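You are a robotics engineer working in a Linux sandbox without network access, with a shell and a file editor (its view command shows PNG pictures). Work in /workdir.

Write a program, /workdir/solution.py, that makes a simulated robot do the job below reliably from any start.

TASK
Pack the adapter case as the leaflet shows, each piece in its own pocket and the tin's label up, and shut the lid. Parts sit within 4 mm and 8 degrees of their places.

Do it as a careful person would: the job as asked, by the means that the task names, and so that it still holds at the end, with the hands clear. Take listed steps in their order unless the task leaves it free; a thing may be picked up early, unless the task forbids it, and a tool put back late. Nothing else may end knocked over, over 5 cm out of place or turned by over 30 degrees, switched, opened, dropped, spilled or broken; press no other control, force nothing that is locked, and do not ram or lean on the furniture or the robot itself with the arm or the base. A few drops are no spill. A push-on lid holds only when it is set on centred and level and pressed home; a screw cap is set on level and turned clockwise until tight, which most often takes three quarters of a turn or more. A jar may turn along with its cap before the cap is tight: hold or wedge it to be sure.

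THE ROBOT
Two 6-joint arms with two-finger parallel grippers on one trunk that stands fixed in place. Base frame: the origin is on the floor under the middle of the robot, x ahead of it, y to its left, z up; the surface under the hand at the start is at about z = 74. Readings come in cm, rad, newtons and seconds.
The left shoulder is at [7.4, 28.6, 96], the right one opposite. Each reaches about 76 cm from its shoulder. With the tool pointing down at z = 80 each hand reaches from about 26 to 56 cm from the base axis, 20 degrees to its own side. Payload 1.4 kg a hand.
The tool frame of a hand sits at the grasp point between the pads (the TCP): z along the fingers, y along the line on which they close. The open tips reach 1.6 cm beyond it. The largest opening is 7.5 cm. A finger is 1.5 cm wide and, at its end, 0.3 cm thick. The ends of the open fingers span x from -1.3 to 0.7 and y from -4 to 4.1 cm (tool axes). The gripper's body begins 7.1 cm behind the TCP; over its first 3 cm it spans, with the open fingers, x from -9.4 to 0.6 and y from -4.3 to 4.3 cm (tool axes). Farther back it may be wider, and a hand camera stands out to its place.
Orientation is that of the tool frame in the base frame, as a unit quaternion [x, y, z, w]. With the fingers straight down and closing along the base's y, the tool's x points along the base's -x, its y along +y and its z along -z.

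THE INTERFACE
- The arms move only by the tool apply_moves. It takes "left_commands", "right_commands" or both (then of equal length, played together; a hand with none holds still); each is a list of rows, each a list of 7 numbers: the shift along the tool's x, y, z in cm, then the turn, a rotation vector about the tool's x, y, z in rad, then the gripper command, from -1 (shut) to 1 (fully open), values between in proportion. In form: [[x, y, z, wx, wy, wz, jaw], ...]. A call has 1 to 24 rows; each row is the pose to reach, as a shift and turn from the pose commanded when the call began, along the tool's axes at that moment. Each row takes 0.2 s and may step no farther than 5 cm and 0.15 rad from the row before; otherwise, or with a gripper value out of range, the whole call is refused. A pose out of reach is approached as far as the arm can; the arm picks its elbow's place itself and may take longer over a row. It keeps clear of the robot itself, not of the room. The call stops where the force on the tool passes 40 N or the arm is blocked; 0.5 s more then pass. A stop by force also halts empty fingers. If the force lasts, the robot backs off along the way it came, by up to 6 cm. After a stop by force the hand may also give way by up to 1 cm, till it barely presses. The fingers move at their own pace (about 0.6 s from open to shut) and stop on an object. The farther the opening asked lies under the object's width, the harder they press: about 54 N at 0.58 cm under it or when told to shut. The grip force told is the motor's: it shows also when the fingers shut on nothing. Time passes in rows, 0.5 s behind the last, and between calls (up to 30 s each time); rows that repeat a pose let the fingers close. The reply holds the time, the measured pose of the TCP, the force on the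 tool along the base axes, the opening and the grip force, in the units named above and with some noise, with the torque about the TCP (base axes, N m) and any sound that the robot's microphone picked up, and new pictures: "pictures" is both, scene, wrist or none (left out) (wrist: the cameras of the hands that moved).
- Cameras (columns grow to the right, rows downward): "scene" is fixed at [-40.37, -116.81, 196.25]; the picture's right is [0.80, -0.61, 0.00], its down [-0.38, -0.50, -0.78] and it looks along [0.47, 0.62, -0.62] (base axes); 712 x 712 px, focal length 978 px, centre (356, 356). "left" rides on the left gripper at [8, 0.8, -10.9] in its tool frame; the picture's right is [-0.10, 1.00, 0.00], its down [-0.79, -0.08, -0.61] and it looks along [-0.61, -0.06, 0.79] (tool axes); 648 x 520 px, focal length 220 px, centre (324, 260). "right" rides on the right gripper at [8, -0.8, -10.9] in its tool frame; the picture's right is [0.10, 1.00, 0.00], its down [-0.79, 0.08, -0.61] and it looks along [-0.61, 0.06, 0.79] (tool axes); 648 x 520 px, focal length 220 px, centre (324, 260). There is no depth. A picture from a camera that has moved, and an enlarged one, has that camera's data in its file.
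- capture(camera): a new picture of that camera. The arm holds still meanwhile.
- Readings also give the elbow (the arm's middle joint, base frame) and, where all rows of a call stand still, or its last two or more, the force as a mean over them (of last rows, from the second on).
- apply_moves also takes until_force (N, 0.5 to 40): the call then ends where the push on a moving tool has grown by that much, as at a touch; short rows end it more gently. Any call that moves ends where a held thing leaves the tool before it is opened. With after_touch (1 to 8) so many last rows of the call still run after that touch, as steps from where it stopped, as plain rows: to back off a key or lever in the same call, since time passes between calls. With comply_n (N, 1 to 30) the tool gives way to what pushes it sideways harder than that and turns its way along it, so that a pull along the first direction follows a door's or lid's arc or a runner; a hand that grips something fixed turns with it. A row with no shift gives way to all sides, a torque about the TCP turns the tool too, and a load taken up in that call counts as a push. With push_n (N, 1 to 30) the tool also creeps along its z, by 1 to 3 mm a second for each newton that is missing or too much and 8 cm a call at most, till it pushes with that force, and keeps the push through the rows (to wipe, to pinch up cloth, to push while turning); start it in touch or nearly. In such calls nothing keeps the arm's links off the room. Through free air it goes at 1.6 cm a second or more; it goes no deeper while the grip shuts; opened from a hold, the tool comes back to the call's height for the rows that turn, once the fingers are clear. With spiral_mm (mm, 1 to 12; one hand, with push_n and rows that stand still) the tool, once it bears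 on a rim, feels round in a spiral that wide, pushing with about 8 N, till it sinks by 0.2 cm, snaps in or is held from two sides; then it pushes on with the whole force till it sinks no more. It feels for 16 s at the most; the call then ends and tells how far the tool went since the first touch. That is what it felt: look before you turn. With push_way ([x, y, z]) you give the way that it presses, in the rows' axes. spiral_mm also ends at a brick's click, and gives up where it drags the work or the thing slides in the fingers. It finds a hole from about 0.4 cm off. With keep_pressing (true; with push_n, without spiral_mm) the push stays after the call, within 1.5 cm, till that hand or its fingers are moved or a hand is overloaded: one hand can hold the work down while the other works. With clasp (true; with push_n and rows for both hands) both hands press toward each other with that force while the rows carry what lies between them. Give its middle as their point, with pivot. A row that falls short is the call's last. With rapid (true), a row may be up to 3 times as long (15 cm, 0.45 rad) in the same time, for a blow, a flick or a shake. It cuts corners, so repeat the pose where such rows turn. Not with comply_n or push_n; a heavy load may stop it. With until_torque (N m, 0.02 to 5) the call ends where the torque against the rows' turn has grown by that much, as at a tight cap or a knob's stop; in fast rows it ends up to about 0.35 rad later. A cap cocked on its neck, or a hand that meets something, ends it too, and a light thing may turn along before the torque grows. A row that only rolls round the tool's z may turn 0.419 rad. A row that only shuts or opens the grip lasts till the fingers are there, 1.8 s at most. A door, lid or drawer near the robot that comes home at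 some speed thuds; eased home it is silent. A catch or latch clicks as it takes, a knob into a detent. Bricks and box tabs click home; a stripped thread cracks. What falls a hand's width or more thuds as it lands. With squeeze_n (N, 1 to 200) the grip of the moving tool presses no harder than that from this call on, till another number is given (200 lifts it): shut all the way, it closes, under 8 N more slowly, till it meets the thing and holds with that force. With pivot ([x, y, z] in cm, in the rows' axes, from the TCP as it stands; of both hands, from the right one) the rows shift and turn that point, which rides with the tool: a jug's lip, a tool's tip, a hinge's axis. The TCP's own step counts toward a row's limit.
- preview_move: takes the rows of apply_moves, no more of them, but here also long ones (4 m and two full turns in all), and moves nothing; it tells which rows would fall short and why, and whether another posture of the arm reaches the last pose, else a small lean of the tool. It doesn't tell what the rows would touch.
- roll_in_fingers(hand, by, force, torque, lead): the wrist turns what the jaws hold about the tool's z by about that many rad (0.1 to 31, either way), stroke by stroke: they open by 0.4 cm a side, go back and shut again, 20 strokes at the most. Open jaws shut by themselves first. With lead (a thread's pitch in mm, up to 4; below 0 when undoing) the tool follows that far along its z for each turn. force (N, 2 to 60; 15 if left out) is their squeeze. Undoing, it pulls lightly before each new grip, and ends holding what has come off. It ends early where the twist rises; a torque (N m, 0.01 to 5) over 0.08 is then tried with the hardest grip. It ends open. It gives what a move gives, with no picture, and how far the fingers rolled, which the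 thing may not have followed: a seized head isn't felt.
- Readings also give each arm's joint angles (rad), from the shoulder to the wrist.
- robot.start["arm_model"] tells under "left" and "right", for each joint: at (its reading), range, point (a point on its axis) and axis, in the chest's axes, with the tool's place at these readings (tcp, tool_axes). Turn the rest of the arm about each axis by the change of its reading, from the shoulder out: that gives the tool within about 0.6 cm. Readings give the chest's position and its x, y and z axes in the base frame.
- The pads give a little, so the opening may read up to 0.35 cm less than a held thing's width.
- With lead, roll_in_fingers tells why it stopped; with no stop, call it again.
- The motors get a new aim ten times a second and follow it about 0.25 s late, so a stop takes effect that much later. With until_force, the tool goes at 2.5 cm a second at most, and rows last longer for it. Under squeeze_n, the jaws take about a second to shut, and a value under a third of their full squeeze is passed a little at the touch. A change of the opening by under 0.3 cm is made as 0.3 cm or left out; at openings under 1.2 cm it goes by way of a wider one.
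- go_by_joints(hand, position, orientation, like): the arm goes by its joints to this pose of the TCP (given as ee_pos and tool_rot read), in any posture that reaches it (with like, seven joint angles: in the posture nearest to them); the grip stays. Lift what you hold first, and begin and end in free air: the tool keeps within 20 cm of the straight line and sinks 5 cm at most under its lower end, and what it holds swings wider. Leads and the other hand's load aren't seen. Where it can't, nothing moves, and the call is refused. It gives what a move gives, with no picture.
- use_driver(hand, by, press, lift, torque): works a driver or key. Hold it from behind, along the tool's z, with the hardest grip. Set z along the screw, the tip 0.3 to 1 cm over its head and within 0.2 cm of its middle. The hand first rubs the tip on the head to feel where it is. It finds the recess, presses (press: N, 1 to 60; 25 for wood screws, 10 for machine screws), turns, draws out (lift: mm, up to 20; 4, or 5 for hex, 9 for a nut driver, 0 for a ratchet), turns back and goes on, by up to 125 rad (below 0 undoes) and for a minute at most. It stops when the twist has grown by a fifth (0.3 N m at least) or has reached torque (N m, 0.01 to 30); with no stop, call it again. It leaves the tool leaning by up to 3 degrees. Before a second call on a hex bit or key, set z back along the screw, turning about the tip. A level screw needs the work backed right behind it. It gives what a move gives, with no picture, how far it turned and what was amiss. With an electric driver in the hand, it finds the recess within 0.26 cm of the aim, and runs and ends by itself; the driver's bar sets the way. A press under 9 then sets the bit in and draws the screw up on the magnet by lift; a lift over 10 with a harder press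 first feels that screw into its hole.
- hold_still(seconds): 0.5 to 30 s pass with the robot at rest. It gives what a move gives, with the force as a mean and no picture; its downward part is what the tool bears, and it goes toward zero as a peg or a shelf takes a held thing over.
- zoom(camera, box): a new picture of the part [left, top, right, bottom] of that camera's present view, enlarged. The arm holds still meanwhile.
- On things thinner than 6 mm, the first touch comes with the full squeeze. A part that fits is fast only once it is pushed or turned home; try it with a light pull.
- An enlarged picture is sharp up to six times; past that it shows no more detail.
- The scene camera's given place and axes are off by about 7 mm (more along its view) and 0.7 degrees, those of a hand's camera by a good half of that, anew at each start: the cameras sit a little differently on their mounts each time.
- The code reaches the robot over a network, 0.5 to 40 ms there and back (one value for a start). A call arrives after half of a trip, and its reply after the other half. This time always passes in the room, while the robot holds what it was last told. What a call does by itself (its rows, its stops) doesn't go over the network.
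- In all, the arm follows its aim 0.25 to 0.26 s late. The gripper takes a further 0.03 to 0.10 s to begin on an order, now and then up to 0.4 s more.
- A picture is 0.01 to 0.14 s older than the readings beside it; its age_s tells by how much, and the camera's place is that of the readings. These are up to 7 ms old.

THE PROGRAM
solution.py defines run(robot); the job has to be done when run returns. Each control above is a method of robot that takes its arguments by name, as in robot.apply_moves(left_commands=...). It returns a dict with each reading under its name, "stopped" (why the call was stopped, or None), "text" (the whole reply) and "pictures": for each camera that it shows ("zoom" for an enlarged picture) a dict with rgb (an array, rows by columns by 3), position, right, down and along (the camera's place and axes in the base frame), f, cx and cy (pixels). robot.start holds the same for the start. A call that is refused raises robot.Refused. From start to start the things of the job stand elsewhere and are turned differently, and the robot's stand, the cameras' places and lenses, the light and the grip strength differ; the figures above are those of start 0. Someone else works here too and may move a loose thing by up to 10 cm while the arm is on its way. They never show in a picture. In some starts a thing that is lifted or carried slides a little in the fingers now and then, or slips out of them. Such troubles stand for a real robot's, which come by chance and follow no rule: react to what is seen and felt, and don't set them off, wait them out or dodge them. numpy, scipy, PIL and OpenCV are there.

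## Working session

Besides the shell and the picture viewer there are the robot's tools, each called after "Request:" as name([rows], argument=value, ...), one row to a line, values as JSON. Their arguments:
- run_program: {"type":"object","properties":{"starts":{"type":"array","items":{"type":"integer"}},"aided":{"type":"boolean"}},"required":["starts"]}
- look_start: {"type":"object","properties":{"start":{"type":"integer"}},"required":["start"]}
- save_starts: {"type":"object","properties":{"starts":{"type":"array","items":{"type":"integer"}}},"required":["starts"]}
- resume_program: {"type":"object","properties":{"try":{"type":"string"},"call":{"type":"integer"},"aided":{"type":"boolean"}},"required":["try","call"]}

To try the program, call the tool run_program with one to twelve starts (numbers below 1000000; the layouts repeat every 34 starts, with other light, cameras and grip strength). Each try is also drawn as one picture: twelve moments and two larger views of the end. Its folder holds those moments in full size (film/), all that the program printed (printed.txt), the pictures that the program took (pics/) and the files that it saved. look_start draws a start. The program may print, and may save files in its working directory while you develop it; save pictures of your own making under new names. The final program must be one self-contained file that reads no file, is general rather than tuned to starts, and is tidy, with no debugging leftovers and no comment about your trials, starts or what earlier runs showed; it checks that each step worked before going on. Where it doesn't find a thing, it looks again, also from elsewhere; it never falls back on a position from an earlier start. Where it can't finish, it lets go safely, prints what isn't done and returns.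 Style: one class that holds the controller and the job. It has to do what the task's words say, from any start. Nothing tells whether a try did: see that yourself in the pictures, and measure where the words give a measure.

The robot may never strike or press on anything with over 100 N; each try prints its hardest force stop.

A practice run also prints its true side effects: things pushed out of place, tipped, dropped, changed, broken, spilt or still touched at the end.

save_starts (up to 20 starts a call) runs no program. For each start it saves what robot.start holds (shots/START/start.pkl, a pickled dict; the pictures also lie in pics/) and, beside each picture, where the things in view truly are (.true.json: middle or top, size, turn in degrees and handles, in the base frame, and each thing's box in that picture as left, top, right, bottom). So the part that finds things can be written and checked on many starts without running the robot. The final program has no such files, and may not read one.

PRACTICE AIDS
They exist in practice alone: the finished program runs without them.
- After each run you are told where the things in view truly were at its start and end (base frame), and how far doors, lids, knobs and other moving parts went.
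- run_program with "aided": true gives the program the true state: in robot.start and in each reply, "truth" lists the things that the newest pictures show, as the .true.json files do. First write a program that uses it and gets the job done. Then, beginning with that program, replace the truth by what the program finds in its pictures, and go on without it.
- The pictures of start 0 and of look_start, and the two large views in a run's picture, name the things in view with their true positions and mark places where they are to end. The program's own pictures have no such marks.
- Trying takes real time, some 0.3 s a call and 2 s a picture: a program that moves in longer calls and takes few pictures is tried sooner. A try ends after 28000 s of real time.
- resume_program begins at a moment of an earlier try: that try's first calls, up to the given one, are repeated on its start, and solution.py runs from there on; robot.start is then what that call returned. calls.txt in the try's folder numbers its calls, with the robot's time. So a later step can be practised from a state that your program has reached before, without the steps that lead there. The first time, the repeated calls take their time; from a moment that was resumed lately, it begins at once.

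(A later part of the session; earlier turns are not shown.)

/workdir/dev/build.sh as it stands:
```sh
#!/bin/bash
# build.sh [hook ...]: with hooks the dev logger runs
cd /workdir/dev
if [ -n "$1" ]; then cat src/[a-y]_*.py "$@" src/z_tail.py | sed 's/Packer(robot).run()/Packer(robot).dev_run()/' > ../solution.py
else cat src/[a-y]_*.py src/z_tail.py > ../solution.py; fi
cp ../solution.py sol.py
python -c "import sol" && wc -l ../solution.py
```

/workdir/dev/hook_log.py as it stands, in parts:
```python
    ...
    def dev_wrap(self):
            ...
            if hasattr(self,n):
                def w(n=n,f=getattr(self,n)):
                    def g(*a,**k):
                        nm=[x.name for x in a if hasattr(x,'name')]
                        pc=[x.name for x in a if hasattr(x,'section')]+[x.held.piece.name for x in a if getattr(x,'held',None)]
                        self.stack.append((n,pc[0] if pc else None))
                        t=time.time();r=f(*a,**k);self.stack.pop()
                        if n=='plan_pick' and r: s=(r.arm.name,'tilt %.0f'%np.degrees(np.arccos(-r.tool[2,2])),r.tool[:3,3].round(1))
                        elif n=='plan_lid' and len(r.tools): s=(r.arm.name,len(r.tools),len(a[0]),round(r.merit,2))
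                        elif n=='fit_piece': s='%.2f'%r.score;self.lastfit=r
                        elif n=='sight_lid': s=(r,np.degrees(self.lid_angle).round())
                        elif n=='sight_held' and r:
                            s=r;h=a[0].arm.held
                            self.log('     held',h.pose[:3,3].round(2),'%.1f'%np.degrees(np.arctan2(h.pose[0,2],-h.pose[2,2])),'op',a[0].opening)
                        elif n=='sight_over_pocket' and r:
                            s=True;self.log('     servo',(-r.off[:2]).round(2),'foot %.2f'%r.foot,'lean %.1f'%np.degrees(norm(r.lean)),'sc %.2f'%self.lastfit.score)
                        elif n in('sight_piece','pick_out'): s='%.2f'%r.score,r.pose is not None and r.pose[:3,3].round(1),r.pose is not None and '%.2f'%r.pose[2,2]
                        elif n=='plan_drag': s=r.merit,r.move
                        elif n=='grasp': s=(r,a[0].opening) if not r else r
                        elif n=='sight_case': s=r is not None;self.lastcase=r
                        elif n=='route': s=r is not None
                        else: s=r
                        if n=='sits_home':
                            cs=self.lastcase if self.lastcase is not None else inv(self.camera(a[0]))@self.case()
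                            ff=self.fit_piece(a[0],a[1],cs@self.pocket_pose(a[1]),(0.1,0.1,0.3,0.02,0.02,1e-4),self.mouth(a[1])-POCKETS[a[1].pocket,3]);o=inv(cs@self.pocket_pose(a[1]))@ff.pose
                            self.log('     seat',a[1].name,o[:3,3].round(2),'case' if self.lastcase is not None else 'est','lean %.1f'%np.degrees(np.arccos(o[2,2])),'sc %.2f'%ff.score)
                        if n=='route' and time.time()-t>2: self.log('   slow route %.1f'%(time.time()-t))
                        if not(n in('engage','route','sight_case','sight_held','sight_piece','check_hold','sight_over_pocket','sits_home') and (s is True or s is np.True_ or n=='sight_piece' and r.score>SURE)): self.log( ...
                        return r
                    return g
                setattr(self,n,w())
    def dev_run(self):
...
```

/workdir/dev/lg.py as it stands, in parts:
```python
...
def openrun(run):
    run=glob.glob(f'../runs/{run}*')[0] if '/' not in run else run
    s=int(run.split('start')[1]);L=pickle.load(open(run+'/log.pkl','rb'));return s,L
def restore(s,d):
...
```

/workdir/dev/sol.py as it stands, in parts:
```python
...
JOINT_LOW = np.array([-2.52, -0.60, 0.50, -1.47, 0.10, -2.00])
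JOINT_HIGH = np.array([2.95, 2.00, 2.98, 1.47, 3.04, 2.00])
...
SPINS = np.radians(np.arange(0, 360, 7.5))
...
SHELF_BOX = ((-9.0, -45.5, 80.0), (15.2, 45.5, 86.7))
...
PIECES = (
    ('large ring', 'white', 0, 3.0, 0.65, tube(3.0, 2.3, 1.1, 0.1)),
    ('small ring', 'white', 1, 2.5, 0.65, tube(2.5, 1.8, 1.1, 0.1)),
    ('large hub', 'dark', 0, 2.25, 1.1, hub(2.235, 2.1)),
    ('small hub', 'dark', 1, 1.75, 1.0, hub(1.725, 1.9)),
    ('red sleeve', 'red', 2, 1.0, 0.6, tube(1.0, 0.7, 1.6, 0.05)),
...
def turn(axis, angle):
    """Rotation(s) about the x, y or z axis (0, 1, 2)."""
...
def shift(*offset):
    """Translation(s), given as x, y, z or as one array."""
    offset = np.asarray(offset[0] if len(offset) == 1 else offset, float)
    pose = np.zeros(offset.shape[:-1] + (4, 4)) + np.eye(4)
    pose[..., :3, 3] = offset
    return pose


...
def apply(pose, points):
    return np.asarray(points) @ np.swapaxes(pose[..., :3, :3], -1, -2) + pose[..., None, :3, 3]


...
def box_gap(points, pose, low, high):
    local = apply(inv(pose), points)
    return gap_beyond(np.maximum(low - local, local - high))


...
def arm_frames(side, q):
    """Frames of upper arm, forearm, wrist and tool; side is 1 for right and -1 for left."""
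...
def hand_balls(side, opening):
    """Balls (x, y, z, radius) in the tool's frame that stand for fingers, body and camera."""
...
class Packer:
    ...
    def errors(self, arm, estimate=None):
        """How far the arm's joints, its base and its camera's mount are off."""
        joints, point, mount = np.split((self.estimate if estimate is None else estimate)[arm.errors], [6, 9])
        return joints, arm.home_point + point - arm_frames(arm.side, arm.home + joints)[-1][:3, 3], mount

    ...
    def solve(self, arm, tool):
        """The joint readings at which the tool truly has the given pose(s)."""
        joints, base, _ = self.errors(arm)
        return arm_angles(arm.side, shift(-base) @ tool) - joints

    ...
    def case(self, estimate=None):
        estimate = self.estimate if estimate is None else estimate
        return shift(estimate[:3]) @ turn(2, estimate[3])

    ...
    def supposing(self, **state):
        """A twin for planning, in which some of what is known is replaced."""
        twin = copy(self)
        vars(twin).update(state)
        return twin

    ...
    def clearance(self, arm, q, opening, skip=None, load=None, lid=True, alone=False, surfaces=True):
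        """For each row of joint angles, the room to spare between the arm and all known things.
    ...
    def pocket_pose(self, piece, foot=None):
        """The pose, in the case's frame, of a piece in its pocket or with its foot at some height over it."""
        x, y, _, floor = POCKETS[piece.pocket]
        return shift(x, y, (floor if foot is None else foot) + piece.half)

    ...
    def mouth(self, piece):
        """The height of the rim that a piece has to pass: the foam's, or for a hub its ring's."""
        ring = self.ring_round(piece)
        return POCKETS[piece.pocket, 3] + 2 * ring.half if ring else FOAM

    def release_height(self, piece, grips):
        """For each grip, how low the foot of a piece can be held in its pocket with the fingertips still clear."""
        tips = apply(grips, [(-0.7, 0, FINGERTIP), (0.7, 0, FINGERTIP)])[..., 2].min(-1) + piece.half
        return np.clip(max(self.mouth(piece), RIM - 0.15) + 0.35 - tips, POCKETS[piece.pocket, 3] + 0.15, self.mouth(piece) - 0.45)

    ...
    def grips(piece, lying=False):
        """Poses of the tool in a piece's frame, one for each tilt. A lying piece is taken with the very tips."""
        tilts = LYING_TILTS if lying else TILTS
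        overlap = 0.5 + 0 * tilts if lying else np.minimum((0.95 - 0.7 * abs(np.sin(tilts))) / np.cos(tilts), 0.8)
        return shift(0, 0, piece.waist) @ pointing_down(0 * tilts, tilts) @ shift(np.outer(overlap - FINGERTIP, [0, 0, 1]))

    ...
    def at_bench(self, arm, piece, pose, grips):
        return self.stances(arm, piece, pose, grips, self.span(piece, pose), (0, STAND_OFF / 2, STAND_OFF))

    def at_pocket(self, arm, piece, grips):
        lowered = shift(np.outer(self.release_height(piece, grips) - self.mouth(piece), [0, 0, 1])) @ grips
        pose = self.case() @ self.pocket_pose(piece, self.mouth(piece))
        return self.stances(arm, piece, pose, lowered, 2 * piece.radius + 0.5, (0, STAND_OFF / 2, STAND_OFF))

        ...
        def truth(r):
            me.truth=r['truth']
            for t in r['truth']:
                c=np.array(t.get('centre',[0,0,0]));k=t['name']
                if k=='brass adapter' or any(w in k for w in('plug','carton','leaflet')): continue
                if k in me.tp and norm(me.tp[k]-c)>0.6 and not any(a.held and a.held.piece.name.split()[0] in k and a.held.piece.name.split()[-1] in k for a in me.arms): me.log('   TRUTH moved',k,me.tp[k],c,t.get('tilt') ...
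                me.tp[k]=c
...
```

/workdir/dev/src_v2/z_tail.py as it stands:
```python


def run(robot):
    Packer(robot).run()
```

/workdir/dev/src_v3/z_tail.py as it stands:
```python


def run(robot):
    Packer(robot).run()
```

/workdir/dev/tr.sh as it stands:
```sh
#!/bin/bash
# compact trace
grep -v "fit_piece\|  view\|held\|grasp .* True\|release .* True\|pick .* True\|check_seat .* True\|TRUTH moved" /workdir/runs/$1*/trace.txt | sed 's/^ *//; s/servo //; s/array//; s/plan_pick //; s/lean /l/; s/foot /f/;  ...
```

Request:
run_program(starts=[50,69,91,99], aided=true)

```text
start 50: the program ran to its end; ended at 691 s after 418 calls; force stops 0; side effects: none; picture: runs/023_start50/film.png
truly, at the start (base frame, cm): adapter case middle [49.1, 8.3, 75.3], turned -168.0 degrees; large pilot ring middle [55.2, 38.2, 75.1], turned 101.0 degrees; large drive hub middle [36.2, 29.3, 76.1], turned 92.0 degrees; small pilot ring middle [46.3, 33.8, 75.1], turned -87.0 degrees; small drive hub middle [24.2, 38.4, 75.9], turned 80.0 degrees; red injector sleeve middle [29.6, -3.5, 75.6], turned -14.0 degrees; yellow injector sleeve middle [55.0, -5.2, 75.6], turned 6.0 degrees; purple injector sleeve middle [42.4, -33.7, 75.6], turned 92.0 degrees; blue injector sleeve middle [52.2, -22.0, 75.6], turned -107.0 degrees; brass adapter middle [67.1, 0.7, 76.1], turned 73.0 degrees; brass adapter middle [30.5, 17.3, 76.1], turned 170.0 degrees; seal tin middle [48.5, 23.8, 75.3], turned 28.0 degrees; adapter case lid middle [51.6, -3.6, 83.3], turned to 105.0 degrees (shut 0.0, open 105.0); leaflet middle [70.6, -28.0, 87.3], turned -89.0 degrees
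truly, at the end (base frame, cm): adapter case middle [49.1, 8.3, 75.3], turned -168.0 degrees; large pilot ring middle [56.3, 6.8, 76.1], turned 34.0 degrees; large drive hub middle [56.3, 6.8, 77.1], turned 88.0 degrees; small pilot ring middle [55.0, 13.4, 76.1], turned -129.0 degrees; small drive hub middle [54.9, 13.4, 76.9], turned -13.0 degrees; red injector sleeve middle [51.0, 5.1, 76.4], turned 42.0 degrees; yellow injector sleeve middle [55.0, -5.2, 75.6], turned 6.0 degrees; purple injector sleeve middle [44.7, 3.7, 76.4], turned 118.0 degrees; blue injector sleeve middle [41.2, 3.0, 76.4], turned -95.0 degrees; brass adapter middle [67.1, 0.7, 76.1], turned 73.0 degrees; brass adapter middle [46.6, 11.5, 76.9], turned 174.0 degrees; seal tin middle [41.2, 10.2, 76.3], turned 33.0 degrees; o-ring carton middle [36.5, -54.5, 74.8], turned -96.0 degrees; nozzle carton middle [45.5, -54.5, 74.9], turned -82.0 degrees; brown mailer left inner wall middle [33.0, -66.9, 74.1], turned to -0.0 degrees (shut 90.0, open 0.0); brown mailer left wall top middle [33.0, -70.0, 74.1], turned to -0.0 degrees (shut 90.0, open 0.0)
truly, parts that move: adapter case lid turns from 0 (shut) to 105 (open) degrees: 105 at the start, 105 to 105 on the way, 105 at the end; brown mailer left inner wall turns from 90 (shut) to 0 (open) degrees: -0 at the start, -0 to -0 on the way, -0 at the end; brown mailer left wall top turns from 90 (shut) to 0 (open) degrees: -0 at the start, -0 to -0 on the way, -0 at the end
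Not done: yellow sleeve not packed, first adapter not packed, lid not shut

start 69: the program ran to its end; ended at 620 s after 372 calls; force stops 0; side effects: none; picture: runs/023_start69/film.png
truly, at the start (base frame, cm): adapter case middle [48.5, 2.0, 75.3], turned -98.0 degrees; large pilot ring middle [71.1, 11.2, 75.1], turned 77.0 degrees; large drive hub middle [52.1, 22.4, 76.1], turned -100.0 degrees; small pilot ring middle [40.6, 21.6, 75.1], turned -97.0 degrees; small drive hub middle [29.5, 22.0, 75.9], turned -62.0 degrees; red injector sleeve middle [60.2, -21.1, 75.6], turned 17.0 degrees; yellow injector sleeve middle [31.5, -20.6, 75.6], turned 127.0 degrees; purple injector sleeve middle [36.3, 10.5, 75.6], turned -67.0 degrees; blue injector sleeve middle [32.3, -5.8, 75.6], turned 166.0 degrees; brass adapter middle [58.7, -29.0, 76.1], turned -158.0 degrees; brass adapter middle [36.4, -19.3, 76.1], turned 131.0 degrees; seal tin middle [29.9, 35.8, 75.3], turned 161.0 degrees; yellow square plug middle [29.0, 67.3, 74.8], turned 180.0 degrees; blue square plug middle [34.0, 67.3, 74.8], turned 180.0 degrees; red square plug middle [39.0, 67.3, 74.8], turned 180.0 degrees; green square plug middle [44.0, 67.3, 74.8], turned 180.0 degrees
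truly, at the end (base frame, cm): adapter case middle [48.5, 2.0, 75.3], turned -98.0 degrees; large pilot ring middle [71.1, 11.2, 75.1], turned 77.0 degrees; large drive hub middle [52.1, 22.4, 76.1], turned -100.0 degrees; small pilot ring middle [45.8, 9.3, 76.1], turned -105.0 degrees; small drive hub middle [45.8, 9.3, 76.9], turned -71.0 degrees; red injector sleeve middle [52.2, 2.7, 76.4], turned 84.0 degrees; yellow injector sleeve middle [51.8, -0.3, 76.4], turned 179.0 degrees; purple injector sleeve middle [51.3, -3.7, 76.4], turned -45.0 degrees; blue injector sleeve middle [50.8, -7.3, 76.4], turned -157.0 degrees; brass adapter middle [45.1, 3.9, 76.9], turned -114.0 degrees; brass adapter middle [44.7, 0.8, 76.9], turned 48.0 degrees; seal tin middle [44.1, -4.9, 76.3], turned 78.0 degrees; o-ring carton middle [41.5, -59.5, 74.8], turned -96.0 degrees; yellow square plug middle [29.0, 67.3, 74.8], turned 180.0 degrees; blue square plug middle [34.0, 67.3, 74.8], turned 180.0 degrees; red square plug middle [39.0, 67.3, 74.8], turned 180.0 degrees
truly, parts that move: adapter case lid turns from 0 (shut) to 105 (open) degrees: 105 at the start, 105 to 105 on the way, 105 at the end; brown mailer left inner wall turns from 90 (shut) to 0 (open) degrees: -0 at the start, -0 to -0 on the way, -0 at the end
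Not done: large ring not packed, large hub not packed, lid not shut

start 91: the program ran to its end; ended at 670 s after 393 calls; force stops 0; side effects: none; picture: runs/023_start91/film.png
truly, at the start (base frame, cm): adapter case middle [38.5, 4.7, 75.3], turned -12.0 degrees; large pilot ring middle [36.7, 40.8, 75.1], turned 162.0 degrees; large drive hub middle [32.2, 21.4, 76.1], turned -91.0 degrees; small pilot ring middle [61.9, 32.1, 75.1], turned 132.0 degrees; small drive hub middle [46.0, 25.3, 75.9], turned -152.0 degrees; red injector sleeve middle [43.6, -30.1, 75.6], turned 74.0 degrees; yellow injector sleeve middle [54.8, -5.3, 75.6], turned 40.0 degrees; purple injector sleeve middle [62.8, -23.0, 75.6], turned 177.0 degrees; blue injector sleeve middle [56.3, -16.7, 75.6], turned -28.0 degrees; brass adapter middle [49.1, -8.6, 76.1], turned -124.0 degrees; brass adapter middle [39.5, -9.4, 76.1], turned -133.0 degrees; seal tin middle [60.3, 5.3, 75.3], turned -117.0 degrees; adapter case lid middle [41.0, 16.6, 83.3], turned to 105.0 degrees (shut 0.0, open 105.0); o-ring carton middle [41.5, -54.5, 74.8], turned -96.0 degrees; nozzle carton middle [50.5, -54.5, 74.9], turned -82.0 degrees; brown mailer left inner wall middle [38.0, -66.9, 74.1], turned to -0.0 degrees (shut 90.0, open 0.0)
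truly, at the end (base frame, cm): adapter case middle [38.5, 4.7, 75.3], turned -12.0 degrees; large pilot ring middle [32.4, 9.0, 76.1], turned 96.0 degrees; large drive hub middle [32.2, 21.4, 76.1], turned -91.0 degrees; small pilot ring middle [31.0, 2.5, 76.1], turned 83.0 degrees; small drive hub middle [31.0, 2.5, 76.9], turned 168.0 degrees; red injector sleeve middle [38.0, 8.4, 76.4], turned 32.0 degrees; yellow injector sleeve middle [41.1, 7.7, 76.4], turned 14.0 degrees; purple injector sleeve middle [44.4, 7.0, 76.4], turned 173.0 degrees; blue injector sleeve middle [47.9, 6.3, 76.4], turned -37.0 degrees; brass adapter middle [36.3, 1.5, 76.9], turned -60.0 degrees; brass adapter middle [39.5, 0.8, 76.9], turned -138.0 degrees; seal tin middle [45.1, -0.2, 76.3], turned -144.0 degrees; o-ring carton middle [41.5, -54.5, 74.8], turned -96.0 degrees; adapter case lid middle [41.0, 16.6, 83.3], turned to 105.0 degrees (shut 0.0, open 105.0); nozzle carton middle [50.5, -54.5, 74.9], turned -82.0 degrees; brown mailer left inner wall middle [38.0, -66.9, 74.1], turned to -0.0 degrees (shut 90.0, open 0.0)
truly, parts that move: adapter case lid turns from 0 (shut) to 105 (open) degrees: 105 at the start, 105 to 105 on the way, 105 at the end; brown mailer left inner wall turns from 90 (shut) to 0 (open) degrees: -0 at the start, -0 to -0 on the way, -0 at the end
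Not done: large hub not packed, lid not shut

start 99: the program ran to its end; ended at 686 s after 376 calls; force stops 0; side effects: none; picture: runs/023_start99/film.png
truly, at the start (base frame, cm): adapter case middle [37.6, 2.6, 75.3], turned -85.0 degrees; large pilot ring middle [47.1, 31.0, 75.1], turned 171.0 degrees; large drive hub middle [53.5, 15.3, 76.1], turned 138.0 degrees; small pilot ring middle [49.5, 39.8, 75.1], turned -126.0 degrees; small drive hub middle [24.7, 45.3, 75.9], turned 92.0 degrees; red injector sleeve middle [47.5, -24.7, 75.6], turned 88.0 degrees; yellow injector sleeve middle [21.8, -2.2, 75.6], turned -61.0 degrees; purple injector sleeve middle [20.2, -19.3, 75.6], turned 88.0 degrees; blue injector sleeve middle [24.9, -13.9, 75.6], turned 153.0 degrees; brass adapter middle [32.3, -27.9, 76.1], turned 4.0 degrees; brass adapter middle [30.8, -17.5, 76.1], turned 42.0 degrees; seal tin middle [31.1, 23.2, 75.3], turned -167.0 degrees; adapter case lid middle [49.7, 3.7, 83.3], turned to 105.0 degrees (shut 0.0, open 105.0); leaflet middle [69.5, -23.0, 87.3], turned -94.0 degrees
truly, at the end (base frame, cm): adapter case middle [37.6, 2.6, 75.3], turned -85.0 degrees; large pilot ring middle [40.1, 9.7, 76.1], turned 56.0 degrees; large drive hub middle [53.5, 15.3, 76.1], turned 138.0 degrees; small pilot ring middle [33.3, 9.1, 76.1], turned -165.0 degrees; small drive hub middle [33.3, 9.1, 76.9], turned 42.0 degrees; red injector sleeve middle [41.1, 4.2, 76.4], turned 165.0 degrees; yellow injector sleeve middle [41.4, 1.1, 76.4], turned -100.0 degrees; purple injector sleeve middle [41.6, -2.3, 76.4], turned 45.0 degrees; blue injector sleeve middle [41.9, -5.9, 76.4], turned 143.0 degrees; brass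 adapter middle [34.1, 0.4, 76.9], turned -52.0 degrees; brass adapter middle [33.9, 3.7, 76.9], turned 62.0 degrees; seal tin middle [34.9, -5.1, 76.3], turned 158.0 degrees; o-ring carton middle [31.5, -54.5, 74.8], turned -96.0 degrees; nozzle carton middle [40.5, -54.5, 74.9], turned -82.0 degrees; brown mailer left inner wall middle [28.0, -66.9, 74.1], turned to -0.0 degrees (shut 90.0, open 0.0); brown mailer left wall top middle [28.0, -70.0, 74.1], turned to -0.0 degrees (shut 90.0, open 0.0)
truly, parts that move: adapter case lid turns from 0 (shut) to 105 (open) degrees: 105 at the start, 105 to 105 on the way, 105 at the end; brown mailer left inner wall turns from 90 (shut) to 0 (open) degrees: -0 at the start, -0 to -0 on the way, -0 at the end; brown mailer left wall top turns from 90 (shut) to 0 (open) degrees: -0 at the start, -0 to -0 on the way, -0 at the end
Not done: large hub not packed, lid not shut
```

```bash
cd /workdir; for r in 99 69; do grep -B200 -m1 "survey" runs/023_start$r/trace.txt | grep -v "sight_case\|fit_piece\|view" | sed 's/^ *//; s/ [0-9.]*s$//' | head -8; echo; done;  f(){ dev/tr.sh $1 | grep -v "^seat\|place .* True\|^\[ *-\?[0-9]" | cut -c1-110 | sed 's/np.float64//g; s/[0-9.]*s$//' | uniq -c| sed 's/^ *1 //'; }; f 023_start99 | head -20;
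```

```text
pick_out ['yellow sleeve'] ('0.77', array([22.1, -2.5, 75.7]), '1.00')
search ['yellow sleeve'] True
survey [] True

sight_piece ['right', 'large ring'] ('0.11', array([ 66.6, -24.4,  75.1]), '1.00')
pick_out ['large ring'] ('0.11', array([ 66.6, -24.4,  75.1]), '1.00')
pick_out ['large ring'] ('0.65', array([71. , 11.3, 75. ]), '1.00')
search ['large ring'] True
survey [] True

pick_out ['yellow sleeve'] ('0.77', ([22.1, -2.5, 75.7]), '1.00') 
search ['yellow sleeve'] True 
survey [] True 
['large ring'] ('left', 'tilt 0', ([47.1, 30.3, 76.6])) 
['small ring'] ('left', 'tilt 0', ([49.5, 39. , 76.6])) 
      2 ['large hub'] None 
fetch_from_behind_lid ['large hub'] False 
      9 ['large hub'] None 
      4 ['large hub'] None 
plan_drag ['large hub'] (-inf, None) 
drag_case ['large hub'] False 
pick_out ['large hub'] ('0.68', ([53.5, 14.7, 75.7]), '1.00') 
search ['large hub'] True 
      2 ['large hub'] None 
fetch_from_behind_lid ['large hub'] False 
      6 ['large hub'] None 
      5 ['large hub'] None 
      2 ['large hub'] None 
plan_drag ['large hub'] (-inf, None) 
drag_case ['large hub'] False 
```

```bash
cd /workdir/dev; python - <<'E'
s=open('hook_log.py').read()
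s=s.replace("""                def w(n=n,f=getattr(self,n)):
                    def g(*a,**k):
""","""                def w(n=n,f=getattr(self,n),raw=getattr(type(self),n)):
                    def g(who,*a,**k):
                        if who is not self: return raw(who,*a,**k)
""").replace("setattr(self,n,w())","setattr(type(self),n,w())")
open('hook_log.py','w').write(s)
E
./build.sh hook_log.py
```

```text
1652 ../solution.py
```

Request:
run_program(starts=[50,69], aided=true)

```text
start 50: the program ran to its end; ended at 5050 s after 5158 calls; force stops 5, the hardest at 48 N; side effects: none; picture: runs/024_start50/film.png
truly, at the start (base frame, cm): adapter case middle [49.1, 8.3, 75.3], turned -168.0 degrees; large pilot ring middle [55.2, 38.2, 75.1], turned 101.0 degrees; large drive hub middle [36.2, 29.3, 76.1], turned 92.0 degrees; small pilot ring middle [46.3, 33.8, 75.1], turned -87.0 degrees; small drive hub middle [24.2, 38.4, 75.9], turned 80.0 degrees; red injector sleeve middle [29.6, -3.5, 75.6], turned -14.0 degrees; yellow injector sleeve middle [55.0, -5.2, 75.6], turned 6.0 degrees; purple injector sleeve middle [42.4, -33.7, 75.6], turned 92.0 degrees; blue injector sleeve middle [52.2, -22.0, 75.6], turned -107.0 degrees; brass adapter middle [67.1, 0.7, 76.1], turned 73.0 degrees; brass adapter middle [30.5, 17.3, 76.1], turned 170.0 degrees; seal tin middle [48.5, 23.8, 75.3], turned 28.0 degrees; adapter case lid middle [51.6, -3.6, 83.3], turned to 105.0 degrees (shut 0.0, open 105.0); leaflet middle [70.6, -28.0, 87.3], turned -89.0 degrees
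truly, at the end (base frame, cm): adapter case middle [55.5, 19.8, 75.3], turned 135.0 degrees; large pilot ring middle [25.6, 29.3, 75.1], turned 20.0 degrees; large drive hub middle [36.2, 29.3, 76.1], turned 92.0 degrees; small pilot ring middle [46.3, 33.8, 75.1], turned -87.0 degrees; small drive hub middle [24.2, 38.4, 75.9], turned 80.0 degrees; red injector sleeve middle [22.7, -11.0, 75.0], turned 102.0 degrees; purple injector sleeve middle [49.1, 21.0, 76.4], turned 60.0 degrees; blue injector sleeve middle [46.6, 23.6, 76.4], turned -153.0 degrees; brass adapter middle [67.2, 0.8, 76.1], turned 72.0 degrees; brass adapter middle [30.5, 17.3, 76.1], turned 170.0 degrees; seal tin middle [56.4, 31.4, 76.5], turned -45.0 degrees; leaflet middle [70.5, -28.0, 87.3], turned -89.0 degrees; nozzle carton middle [45.5, -54.5, 74.9], turned -82.0 degrees; green square plug middle [39.0, 72.3, 74.8], turned 180.0 degrees; adapter case lid middle [55.5, 19.8, 79.3], turned to -0.0 degrees (shut 0.0, open 105.0)
truly, parts that move: adapter case lid turns from 0 (shut) to 105 (open) degrees: 105 at the start, -0 to 105 on the way, -0 at the end; brown mailer left inner wall turns from 90 (shut) to 0 (open) degrees: -0 at the start, -0 to -0 on the way, -0 at the end; brown mailer left front ear turns from 90 (shut) to 0 (open) degrees: -0 at the start, -0 to -0 on the way, -0 at the end
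Not done: large ring not packed, small ring not packed, large hub not packed, small hub not packed, red sleeve not packed, first adapter not packed, second adapter not packed, tin not packed, lid not shut

start 69: the program ran to its end; ended at 622 s after 357 calls; force stops 0; side effects: none; picture: runs/024_start69/film.png
truly, at the start (base frame, cm): adapter case middle [48.5, 2.0, 75.3], turned -98.0 degrees; large pilot ring middle [71.1, 11.2, 75.1], turned 77.0 degrees; large drive hub middle [52.1, 22.4, 76.1], turned -100.0 degrees; small pilot ring middle [40.6, 21.6, 75.1], turned -97.0 degrees; small drive hub middle [29.5, 22.0, 75.9], turned -62.0 degrees; red injector sleeve middle [60.2, -21.1, 75.6], turned 17.0 degrees; yellow injector sleeve middle [31.5, -20.6, 75.6], turned 127.0 degrees; purple injector sleeve middle [36.3, 10.5, 75.6], turned -67.0 degrees; blue injector sleeve middle [32.3, -5.8, 75.6], turned 166.0 degrees; brass adapter middle [58.7, -29.0, 76.1], turned -158.0 degrees; brass adapter middle [36.4, -19.3, 76.1], turned 131.0 degrees; seal tin middle [29.9, 35.8, 75.3], turned 161.0 degrees; yellow square plug middle [29.0, 67.3, 74.8], turned 180.0 degrees; blue square plug middle [34.0, 67.3, 74.8], turned 180.0 degrees; red square plug middle [39.0, 67.3, 74.8], turned 180.0 degrees; green square plug middle [44.0, 67.3, 74.8], turned 180.0 degrees
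truly, at the end (base frame, cm): adapter case middle [48.5, 2.0, 75.3], turned -98.0 degrees; large pilot ring middle [71.1, 11.2, 75.1], turned 77.0 degrees; large drive hub middle [59.7, 17.0, 76.1], turned -91.0 degrees; small pilot ring middle [45.8, 9.3, 76.1], turned -105.0 degrees; small drive hub middle [45.7, 9.4, 76.9], turned -70.0 degrees; red injector sleeve middle [52.2, 2.8, 76.4], turned 78.0 degrees; yellow injector sleeve middle [51.8, -0.4, 76.4], turned 179.0 degrees; purple injector sleeve middle [51.4, -3.7, 76.4], turned -41.0 degrees; blue injector sleeve middle [50.8, -7.3, 76.4], turned -164.0 degrees; brass adapter middle [45.1, 3.9, 76.9], turned -113.0 degrees; brass adapter middle [44.6, 0.7, 76.9], turned 48.0 degrees; seal tin middle [44.0, -4.8, 76.3], turned 78.0 degrees; o-ring carton middle [41.5, -59.5, 74.8], turned -96.0 degrees; yellow square plug middle [29.0, 67.3, 74.8], turned 180.0 degrees; blue square plug middle [34.0, 67.3, 74.8], turned 180.0 degrees; red square plug middle [39.0, 67.3, 74.8], turned 180.0 degrees
truly, parts that move: adapter case lid turns from 0 (shut) to 105 (open) degrees: 105 at the start, 105 to 105 on the way, 105 at the end; brown mailer left inner wall turns from 90 (shut) to 0 (open) degrees: -0 at the start, -0 to -0 on the way, -0 at the end
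Not done: large ring not packed, large hub not packed, lid not shut
```

```bash
cd /workdir; grep -v "fit_piece\|   held\|seat " runs/024_start50/trace.txt | sed -n '/survey/,$p' | sed 's/^ *//; s/ [0-9.]*s$//; s/np.float64//g; s/array//g; s/  */ /g' | cut -c1-150 | head -75
```

```text
survey [] True
plan_pick ['large ring'] ('left', 'tilt 29', ([54.5, 38. , 76.5]))
view 8 pick large ring left 61.2
view 9 pick large ring left 65.1
grasp ['left', 'large ring'] True
view 10 check_hold large ring left 68.7
pick ['large ring'] True
view 11 check_hold large ring left 73.7
set_down ['left'] True
place ['left'] True
plan_pick ['large ring'] ('left', 'tilt 29', ([25.8, 29.6, 76.5]))
!! 84.8 apply_moves None ["left hand out of reach, approached as far as the arm can: row 16 (row 16: the arm would meet the robot's body; short by 0.3
!! 85.9 apply_moves None ["left hand out of reach, approached as far as the arm can: row 3 (row 3: the arm would meet the robot's body; short by 0.2 c
view 12 pick large ring left 85.9
!! 87.2 apply_moves None ["left hand out of reach, approached as far as the arm can: row 1 (row 1: the arm would meet the robot's body; short by 0.4 c
!! 87.9 apply_moves None ["left hand out of reach, approached as far as the arm can: row 1 (row 1: the arm would meet the robot's body; short by 0.3 c
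view 13 pick large ring left 90.8
view 14 pick large ring left 95.2
view 15 pick large ring left 99.5
view 16 pick large ring left 103.8
!! 112.7 apply_moves None ['left hand out of reach, approached as far as the arm can: row 6 (row 6: joint 4 at its end (1 is at the shoulder); short b
pick ['large ring'] False
plan_pick ['large ring'] ('left', 'tilt 29', ([25.9, 29.6, 76.4]))
view 17 pick large ring left 119.5
!! 121.0 apply_moves None ["left hand out of reach, approached as far as the arm can: row 2 (row 2: the arm would meet the robot's body; short by 1.0 
!! 121.9 apply_moves None ["left hand out of reach, approached as far as the arm can: row 2 (row 2: the arm would meet the robot's body; short by 0.9 
view 18 pick large ring left 124.8
view 19 pick large ring left 129.2
view 20 pick large ring left 133.7
view 21 pick large ring left 138.2
pick ['large ring'] False
plan_pick ['large ring'] ('left', 'tilt 29', ([25.8, 29.6, 76.4]))
view 22 pick large ring left 151.8
view 23 pick large ring left 158.2
view 24 pick large ring left 162.5
view 25 pick large ring left 167.1
view 26 pick large ring left 171.6
pick ['large ring'] False
plan_pick ['large ring'] ('left', 'tilt 29', ([25.8, 29.6, 76.4]))
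view 27 pick large ring left 185.3
view 28 pick large ring left 191.6
view 29 pick large ring left 196.0
view 30 pick large ring left 200.2
view 31 pick large ring left 204.8
pick ['large ring'] False
plan_pick ['large ring'] ('left', 'tilt 29', ([25.8, 29.6, 76.4]))
view 32 pick large ring left 218.7
view 33 pick large ring left 225.2
view 34 pick large ring left 229.6
view 35 pick large ring left 233.7
view 36 pick large ring left 238.1
pick ['large ring'] False
plan_pick ['large ring'] ('left', 'tilt 29', ([25.8, 29.6, 76.4]))
view 37 pick large ring left 251.9
view 38 pick large ring left 258.0
view 39 pick large ring left 262.2
view 40 pick large ring left 266.4
view 41 pick large ring left 270.9
pick ['large ring'] False
plan_pick ['large ring'] ('left', 'tilt 29', ([25.8, 29.6, 76.4]))
view 42 pick large ring left 284.6
view 43 pick large ring left 290.8
view 44 pick large ring left 295.2
view 45 pick large ring left 299.5
view 46 pick large ring left 303.9
pick ['large ring'] False
plan_pick ['large ring'] ('left', 'tilt 29', ([25.8, 29.6, 76.4]))
view 47 pick large ring left 317.9
view 48 pick large ring left 324.3
view 49 pick large ring left 328.6
view 50 pick large ring left 333.1
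view 51 pick large ring left 337.5
pick ['large ring'] False
plan_pick ['large ring'] ('left', 'tilt 29', ([25.8, 29.6, 76.4]))
view 52 pick large ring left 351.5
```

```bash
cd /workdir; f(){ dev/tr.sh $1 | grep -v "^seat\|place .* True\|^\[ *-\?[0-9]" | cut -c1-110 | sed 's/np.float64//g; s/[0-9.]*s$//' | uniq -c| sed 's/^ *1 //'; }; f 024_start69 | head -24
```

```text
pick_out ['large ring'] ('0.66', ([71. , 11.3, 75. ]), '1.00') 
search ['large ring'] True 
survey [] True 
['large ring'] None 
fetch_from_behind_lid ['large ring'] False 
plan_drag ['large ring'] (-inf, None) 
drag_case ['large ring'] False 
pick_out ['large ring'] ('0.62', ([71. , 11.3, 75.2]), '1.00') 
search ['large ring'] True 
['large ring'] None 
fetch_from_behind_lid ['large ring'] False 
plan_drag ['large ring'] (-inf, None) 
drag_case ['large ring'] False 
pick_out ['large ring'] ('0.62', ([71.1, 11.4, 75.2]), '1.00') 
search ['large ring'] True 
['large ring'] None 
fetch_from_behind_lid ['large ring'] False 
plan_drag ['large ring'] (-inf, None) 
drag_case ['large ring'] False 
pick_out ['large ring'] ('0.64', ([71.1, 11.5, 75.2]), '1.00') 
search ['large ring'] True 
['large ring'] None 
fetch_from_behind_lid ['large ring'] False 
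plan_drag ['large ring'] (-inf, None) 
```

```bash
cd /workdir; grep -v "fit_piece\|   held\|seat \|  view\|servo\|robot's body" runs/024_start50/trace.txt | sed -n '/survey/,$p' | sed 's/^ *//; s/ [0-9.]*s$//; s/np.float64//g; s/array//g; s/  */ /g' | cut -c1-170 | sed -n '28,75p'; cd dev; python -c "
from lg import *
s,L=openrun('024_start50')
for k in (11,12,13,14,17,22,23,24): print(k,L[k]['q'].round(2),arm_frames(-1,L[k]['q'])[-1][:3,3].round(2))"; grep -m3 -h "robot's body" ../runs/024_start50/trace.txt | cut -c1-600
```

```text
let_go [] None
plan_pick ['small ring'] ('left', 'tilt 15', ([46. , 33.9, 76.5]))
sight_piece ['left', 'small ring'] ('0.24', ([46.3, 33.8, 74.8]), '1.00')
!! 423.4 apply_moves None ['left hand out of reach, approached as far as the arm can: row 10 (row 10: joint 4 at its end (1 is at the shoulder); short by 0.8 cm and 0.035
pick ['small ring'] False
!! 425.4 apply_moves None ['left hand out of reach, approached as far as the arm can: row 6 (row 6: joint 4 at its end (1 is at the shoulder); short by 0.9 cm and 0.105 r
pick_out ['small ring'] ('0.66', ([46.2, 33.9, 75. ]), '1.00')
search ['small ring'] True
plan_pick ['small ring'] ('left', 'tilt 15', ([46. , 33.9, 76.4]))
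sight_piece ['left', 'small ring'] ('0.00', ([46.2, 33.9, 75. ]), '1.00')
!! 445.3 apply_moves None ['left hand out of reach, approached as far as the arm can: row 6 (row 6: joint 4 at its end (1 is at the shoulder); short by 0.9 cm and 0.035 r
pick ['small ring'] False
!! 452.9 apply_moves None ['left hand out of reach, approached as far as the arm can: row 12 (row 12: joint 4 at its end (1 is at the shoulder); short by 0.8 cm and 0.052
pick_out ['small ring'] ('0.69', ([46.2, 34. , 75. ]), '1.00')
search ['small ring'] True
plan_pick ['small ring'] ('left', 'tilt 15', ([46. , 34. , 76.4]))
sight_piece ['left', 'small ring'] ('0.00', ([46.2, 34. , 75. ]), '1.00')
!! 466.0 apply_moves None ['left hand out of reach, approached as far as the arm can: row 3 (row 3: joint 6 at its end (1 is at the shoulder); short by 0.4 cm and 0.035 r
pick ['small ring'] False
pick_out ['small ring'] ('0.67', ([46.3, 34. , 75. ]), '1.00')
search ['small ring'] True
plan_pick ['small ring'] ('left', 'tilt 15', ([46.1, 34. , 76.4]))
sight_piece ['left', 'small ring'] ('0.00', ([46.3, 34. , 75. ]), '1.00')
pick ['small ring'] False
pick_out ['small ring'] ('0.67', ([46.3, 34. , 75. ]), '1.00')
search ['small ring'] True
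plan_pick ['small ring'] ('left', 'tilt 15', ([46.1, 34. , 76.4]))
sight_piece ['left', 'small ring'] ('0.00', ([46.3, 34. , 75. ]), '1.00')
pick ['small ring'] False
pick_out ['small ring'] ('0.67', ([46.4, 34. , 75. ]), '1.00')
search ['small ring'] True
plan_pick ['small ring'] ('left', 'tilt 15', ([46.2, 34. , 76.4]))
sight_piece ['left', 'small ring'] ('0.00', ([46.4, 34. , 75. ]), '1.00')
pick ['small ring'] False
pick_out ['small ring'] ('0.67', ([46.3, 34. , 75. ]), '1.00')
search ['small ring'] True
let_go [] None
plan_pick ['red sleeve'] ('left', 'tilt 15', ([29.3, -3.1, 77. ]))
!! 572.3 apply_moves None ['left hand out of reach, approached as far as the arm can: row 3 (row 3: joint 4 at its end (1 is at the shoulder); short by 0.4 cm and 0.0 rad
!! 573.2 apply_moves None ['left hand out of reach, approached as far as the arm can: row 2 (row 2: joint 4 at its end (1 is at the shoulder); short by 0.4 cm and 0.017 r
pick ['red sleeve'] False
plan_pick ['red sleeve'] ('left', 'tilt 15', ([29.3, -3.5, 77.1]))
sight_piece ['left', 'red sleeve'] ('0.32', ([29.5, -3.6, 75.6]), '1.00')
pick ['red sleeve'] False
pick_out ['red sleeve'] ('0.82', ([29.4, -3.6, 75.6]), '1.00')
search ['red sleeve'] True
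plan_pick ['red sleeve'] ('left', 'tilt 15', ([29.3, -3.4, 77. ]))
sight_piece ['left', 'red sleeve'] ('0.30', ([29.7, -3.7, 75.4]), '1.00')
11 [-0.21 -0.07  2.69  0.38  1.09 -1.36] [26.37 30.5  80.06]
12 [-0.02 -0.3   2.47  0.86  1.49 -0.22] [22.33 29.99 87.93]
13 [-0.02 -0.3   2.47  0.85  1.49 -0.22] [22.34 29.99 87.93]
14 [-0.02 -0.3   2.47  0.86  1.49 -0.22] [22.35 29.99 87.94]
17 [ 0.12 -0.26  2.51  0.67  1.72  0.34] [25.1  28.69 86.31]
22 [ 0.13 -0.27  2.37  0.81  1.67  0.36] [26.52 27.41 89.97]
23 [ 0.13 -0.26  2.53  0.66  1.72  0.33] [24.9  28.62 86.11]
24 [ 0.13 -0.26  2.53  0.66  1.72  0.33] [24.89 28.62 86.1 ]
   !! 84.8 apply_moves None ["left hand out of reach, approached as far as the arm can: row 16 (row 16: the arm would meet the robot's body; short by 0.3 cm and 0.122 rad)"]
   !! 85.9 apply_moves None ["left hand out of reach, approached as far as the arm can: row 3 (row 3: the arm would meet the robot's body; short by 0.2 cm and 0.087 rad)"]
   !! 87.2 apply_moves None ["left hand out of reach, approached as far as the arm can: row 1 (row 1: the arm would meet the robot's body; short by 0.4 cm and 0.017 rad)"]
```

```bash
cd /workdir/dev; cat > s7.py <<'E'
from lg import *
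def d(side,q,op):
    up,fo,wr,tool=arm_frames(side,q);h=hand_balls(side,op);p=apply(tool,h[:,:3]);r=h[:,3]
    col=np.c_[np.hypot(p[:,0]-6,p[:,1]+30*side),p[:,2]];g1=np.hypot(col[:,0],np.maximum(col[:,1]-96,0))-r
    l=apply(inv(up),p);g2=np.hypot(np.hypot(l[:,0],l[:,1]),l[:,2]-l[:,2].clip(0,26))-r
    g3=box_gap(p,np.eye(4),*SHELF_BOX)-r
    return g1.min().round(1),g2.min().round(1),g3.min().round(1),p[-1].round(1),g1.argmin()-len(r),g2.argmin()-len(r)
s,L=openrun('024_start50')
for k in (11,12,17,22,23): print(k,d(-1,L[k]['q'],7.5))
o=[]
for run in glob.glob('../runs/02[0-3]*'):
    s,L=openrun(run)
    for k,x in enumerate(L): o.append((*d(1 if x['arm']=='right' else -1,x['q'],x['opening'])[:3],run[8:],k))
for i in range(3): print(sorted(o,key=lambda x:x[i])[:5])
E
python s7.py | sed 's/np.float64//g; s/np.int64//g'; cat ../runs/02[0-3]*/trace.txt | grep "out of reach" | sed 's/.*(row [0-9]*: //' | cut -c1-90 | sort | uniq -c | sort -rn | head -20
```

```text
11 ((13.7), (13.4), (4.5), array([22.1, 42. , 85.9]), (-41), (-8))
12 ((6.5), (4.7), (5.8), array([13.5, 33.2, 97.6]), (-1), (-1))
17 ((7.8), (5.9), (6.4), array([14.9, 26.4, 94.9]), (-1), (-1))
22 ((9.6), (7.7), (10.1), array([16.2, 25.6, 98.5]), (-1), (-1))
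23 ((7.5), (5.7), (6.2), array([14.6, 26.5, 94.7]), (-1), (-1))
[((10.7), (9.0), (4.7), '021_start19', 93), ((11.0), (10.3), (3.1), '021_start19', 92), ((11.2), (9.5), (5.0), '021_start19', 91), ((11.2), (9.3), (12.2), '021_start19', 121), ((11.4), (9.7), (4.3), '020_start19', 89)]
[((11.5), (8.6), (11.0), '021_start12', 82), ((11.5), (8.6), (11.0), '021_start12', 83), ((10.7), (9.0), (4.7), '021_start19', 93), ((11.2), (9.3), (12.2), '021_start19', 121), ((11.2), (9.5), (5.0), '021_start19', 91)]
[((27.2), (25.0), (2.0), '022_start57', 36), ((27.4), (25.1), (2.1), '022_start57', 37), ((27.3), (25.1), (2.1), '022_start57', 38), ((27.1), (25.0), (2.2), '022_start57', 35), ((27.5), (25.1), (2.5), '022_start57', 39)]
```

```bash
cd /workdir/dev; grep -v "fit_piece" ../runs/023_start50/trace.txt | sed -n '/survey/,$p' | head -12 | cut -c1-120;  grep -v "fit_piece" ../runs/024_start50/trace.txt | sed -n '/survey/,$p' | head -12 | cut -c1-120; cat > s8.py <<'E'
from lg import *
s,L=openrun('024_start50');P,v,p=restore(s,L[8]);p=P.pieces[0];print(P.estimate[:4])
for a in P.arms[:1]: print(P.at_bench(a,p,p.pose,P.grips(p))[0].round(1),P.at_pocket(a,p,P.grips(p))[0].round(1))
P,v,p=restore(s,L[11]);a=P.arms[0];p=P.pieces[0];print(a.held.pose.round(2),inv(P.grips(p)[7]).round(2))
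g=inv(a.held.pose)[None]
lowered = shift(np.outer(P.release_height(p, g) - P.mouth(p), [0, 0, 1])) @ g
pose = P.case() @ P.pocket_pose(p, P.mouth(p));tools=pose@turn(2,SPINS)@lowered[0]
qs=[P.solve(a,shift(0,0,l)@tools) for l in (0,1.6,3.2)]
spare=np.min([np.minimum(q-JOINT_LOW,JOINT_HIGH-q).min(-1) for q in qs],0)
room=np.min([P.clearance(a,q,6.5,skip=p,alone=True,surfaces=False) for q in qs],0)
print([(int(np.degrees(SPINS[i])),float(spare[i].round(2)),float(room[i].round(1))) for i in np.nonzero(spare>-0.1)[0]])
E
python s8.py
```

```text
   survey [] True 96.6s
   plan_pick ['large ring'] ('left', 'tilt 29', array([54.8, 38. , 76.5])) 0.2s
   TRUTH moved large pilot ring [55.2 38.2 75.1] [56.1 31.4 75.1] 0
  view 8 pick large ring left 66.6
   sight_piece ['left', 'large ring'] ('0.03', array([52.7, 35.7, 75.1]), '1.00') 2.1s
   pick ['large ring'] False 33.5s
  view 9 wide large ring left 71.5
   sight_case [] False 0.6s
  view 10 pick large ring left 71.5
   pick_out ['large ring'] ('0.67', array([56.1, 31.5, 75. ]), '1.00') 2.6s
   search ['large ring'] True 7.9s
   plan_pick ['large ring'] ('left', 'tilt 29', array([55.6, 31.5, 76.5])) 0.1s
   survey [] True 69.5s
   plan_pick ['large ring'] ('left', 'tilt 29', array([54.5, 38. , 76.5])) 0.2s
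  view 8 pick large ring left 61.2
  view 9 pick large ring left 65.1
   grasp ['left', 'large ring'] True 2.0s
  view 10 check_hold large ring left 68.7
     held [ 0.05 -0.03  1.14] -28.4 op 5.96
   pick ['large ring'] True 37.6s
  view 11 check_hold large ring left 73.7
     held [ 0.05 -0.03  1.14] -28.4 op 5.96
   set_down ['left'] True 18.0s
   place ['left'] True 18.0s
[48.98  8.42 74.02 -2.94]
[ 3.4  3.6  3.3  3.6  3.3  3.6  3.2  3.6  3.2  3.6  3.6  3.6  3.6  3.3 -inf] [-inf -inf -inf -inf  2.1  2.3  3.   3.3  2.7  3.4  3.5  3.6  3.5  3.5  3.3]
[[ 0.88 -0.   -0.48  0.05]
 [-0.   -1.    0.   -0.03]
 [-0.48 -0.   -0.88  1.14]
 [ 0.    0.    0.    1.  ]] [[-0.87 -0.   -0.48  0.32]
 [ 0.    1.    0.    0.  ]
 [ 0.48 -0.   -0.87  1.47]
 [ 0.    0.    0.    1.  ]]
[(0, 0.53, -0.2), (7, 0.46, -0.3), (14, 0.36, -0.5), (22, 0.22, -0.6), (29, 0.01, -1.5), (255, -0.04, -0.2), (262, 0.2, -0.2), (270, 0.34, -0.2), (277, 0.44, -0.2), (285, 0.52, -0.2), (292, 0.58, -0.4), (300, 0.63, -0.6), (307, 0.66, -0.8), (315, 0.68, -0.9), (322, 0.69, -0.8), (330, 0.68, -0.7), (337, 0.67, -0.4), (345, 0.64, -0.2), (352, 0.59, -0.2)]
```

```bash
cd /workdir; python - <<'E'
import glob,re,collections,numpy as np,sys
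sys.path.insert(0,'dev');from sol import *
P={p[0]:p for p in PIECES};D=collections.defaultdict(list)
for f in sorted(glob.glob('runs/02[0-4]*/trace.txt')):
    st=0
    for l in open(f):
        m=re.match(r"\s*plan_pick \['(.*)'\] \('\w+', 'tilt (\d+)'",l)
        if m: name,tilt=m[1],int(m[2])
        if re.match(r"\s*grasp .* True",l) or 'check_hold' in l and st==0 and 'view' in l and last_pick: st=1
        if 'view' in l: last_pick=' pick ' in l
        m=re.match(r"\s*held \[(.*)\] (\S+) op",l)
        if m and st==1:
            st=0;t=np.array(m[1].split(),float);a=np.radians(float(m[2]));ax=np.array([np.sin(a),0,-np.cos(a)])
            half=max(z for r,z in P[name][5]);tips=np.array([(-0.7,0,1.6),(0.7,0,1.6)])
            below=half-((tips-t)@ax).min();tl=np.radians(tilt);ov=min((0.95-0.7*np.sin(tl))/np.cos(tl),0.8)
            plan=half-P[name][4]+ov*np.cos(tl)+0.7*np.sin(tl)
            D[name.split()[-1]].append((below-plan,plan,abs(np.degrees(a))-tilt))
for k,v in D.items():
    v=np.array(v);print(k,len(v),'deeper than planned',np.percentile(v[:,0],[0,10,50,90,100]).round(2),'plan',v[:,1].mean().round(2),'tilt err',np.percentile(v[:,2],[5,50,95]).round(1))
E
```

```text
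ring 62 deeper than planned [-0.18 -0.1   0.06  0.2   0.5 ] plan 1.33 tilt err [-0.6  0.2  0.7]
hub 69 deeper than planned [-0.11 -0.06  0.08  0.32  0.49] plan 1.81 tilt err [-0.9  0.1  0.7]
sleeve 122 deeper than planned [-0.28 -0.09  0.09  0.25  0.45] plan 1.9 tilt err [-1.5  0.2  1. ]
adapter 59 deeper than planned [-0.19 -0.04  0.09  0.23  0.37] plan 1.28 tilt err [-0.8  0.5  1. ]
tin 29 deeper than planned [-0.23 -0.16  0.1   0.2   0.39] plan 1.57 tilt err [-0.5  0.1  0.4]
```

```bash
cd /workdir/dev; cat > s8.py <<'E'
from lg import *
import sol
s,L=openrun(sys.argv[1]);k=int(sys.argv[2]);P,v,p=restore(s,L[k]);p=P.pieces[0];p.pose=shift(71.05,11.3,75.1);print(P.estimate[:4],P.leaflet[:3,3].round(1),np.degrees(np.arctan2(P.leaflet[1,0],P.leaflet[0,0])))
d=[x for x in L if x['arm']=='left'][0];a=P.arms[0];a.mount=d['mount'];a.home,a.home_point=d['home'];print([e.round(3) for e in P.errors(a)])
for la in (105,76):
  P.lid_angle=np.radians(la)
  for t in (44,48,51,54):
    sol.TILTS=np.radians([t]);g=P.grips(p)[0];tools=p.pose@turn(2,SPINS)@g
    qs=[P.solve(a,shift(0,0,l)@tools) for l in (0,1.6,3.2)]
    spare=np.min([np.minimum(q-JOINT_LOW,JOINT_HIGH-q).min(-1) for q in qs],0)
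    cl=lambda Q,**k:np.min([Q.clearance(a,q,7.5,skip=p,alone=True,surfaces=False,**k) for q in qs],0)
    r=[cl(P),cl(P,lid=False),cl(P.supposing(leaflet=None))]
    print(la,t,[(int(np.degrees(SPINS[i])),float(spare[i].round(2)),*[float(x[i].round(1)) for x in r]) for i in np.nonzero(spare>-0.1)[0]])
print([ (t['name'],t['centre'],t.get('yaw')) for t in truth(1) if t['name']=='leaflet'])
E
python s8.py 024_start69 12
```

```text
[48.45  2.17 74.02 -1.71] [67.6 -8.  74. ] -81.0
[array([-0.01,  0.  , -0.  ,  0.01, -0.02,  0.03]), array([ 0.25,  0.25, -0.18]), array([ 0.42,  0.24, -0.28,  0.  , -0.  ,  0.  ])]
105 44 []
105 48 [(0, 0.14, -4.4, -4.4, -4.0), (7, -0.04, -4.5, -4.5, -4.2), (322, 0.04, -3.6, -3.6, -0.5), (330, 0.17, -3.8, -3.8, -0.6), (337, 0.23, -3.9, -3.9, -1.3), (345, 0.25, -3.9, -3.9, -2.0), (352, 0.22, -4.1, -4.1, -3.0)]
105 51 [(0, 0.31, -4.4, -4.4, -4.1), (7, 0.19, -4.8, -4.5, -4.8), (14, -0.06, -4.7, -4.7, -4.7), (315, 0.06, -3.7, -3.7, -0.1), (322, 0.24, -3.6, -3.6, -0.6), (330, 0.33, -3.8, -3.8, -0.8), (337, 0.38, -3.9, -3.9, -1.4), (345, 0.39, -3.8, -3.8, -2.1), (352, 0.37, -3.9, -3.9, -3.0)]
105 54 [(0, 0.43, -4.2, -4.2, -4.2), (7, 0.33, -5.3, -4.4, -5.3), (14, 0.17, -5.1, -4.5, -5.1), (307, -0.05, -3.5, -3.5, -0.2), (315, 0.23, -3.7, -3.7, -0.2), (322, 0.37, -3.6, -3.6, -0.6), (330, 0.45, -3.7, -3.7, -0.9), (337, 0.49, -3.8, -3.8, -1.4), (345, 0.5, -3.7, -3.7, -2.2), (352, 0.48, -3.9, -3.9, -3.0)]
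76 44 []
76 48 [(0, 0.14, -4.4, -4.4, -2.8), (7, -0.04, -4.5, -4.5, -3.1), (322, 0.04, -3.6, -3.6, 1.4), (330, 0.17, -3.8, -3.8, 0.9), (337, 0.23, -3.9, -3.9, -0.3), (345, 0.25, -3.9, -3.9, -1.5), (352, 0.22, -4.1, -4.1, -2.4)]
76 51 [(0, 0.31, -4.4, -4.4, -3.6), (7, 0.19, -4.5, -4.5, -3.5), (14, -0.06, -4.7, -4.7, -3.3), (315, 0.06, -3.7, -3.7, 0.7), (322, 0.24, -3.6, -3.6, 0.7), (330, 0.33, -3.8, -3.8, 0.7), (337, 0.38, -3.9, -3.9, -0.4), (345, 0.39, -3.8, -3.8, -1.7), (352, 0.37, -3.9, -3.9, -3.0)]
76 54 [(0, 0.43, -4.2, -4.2, -4.1), (7, 0.33, -4.4, -4.4, -4.1), (14, 0.17, -4.5, -4.5, -4.1), (307, -0.05, -3.5, -3.5, -0.1), (315, 0.23, -3.7, -3.7, -0.1), (322, 0.37, -3.6, -3.6, -0.1), (330, 0.45, -3.7, -3.7, -0.1), (337, 0.49, -3.8, -3.8, -0.2), (345, 0.5, -3.7, -3.7, -1.6), (352, 0.48, -3.9, -3.9, -3.1)]
[]
```

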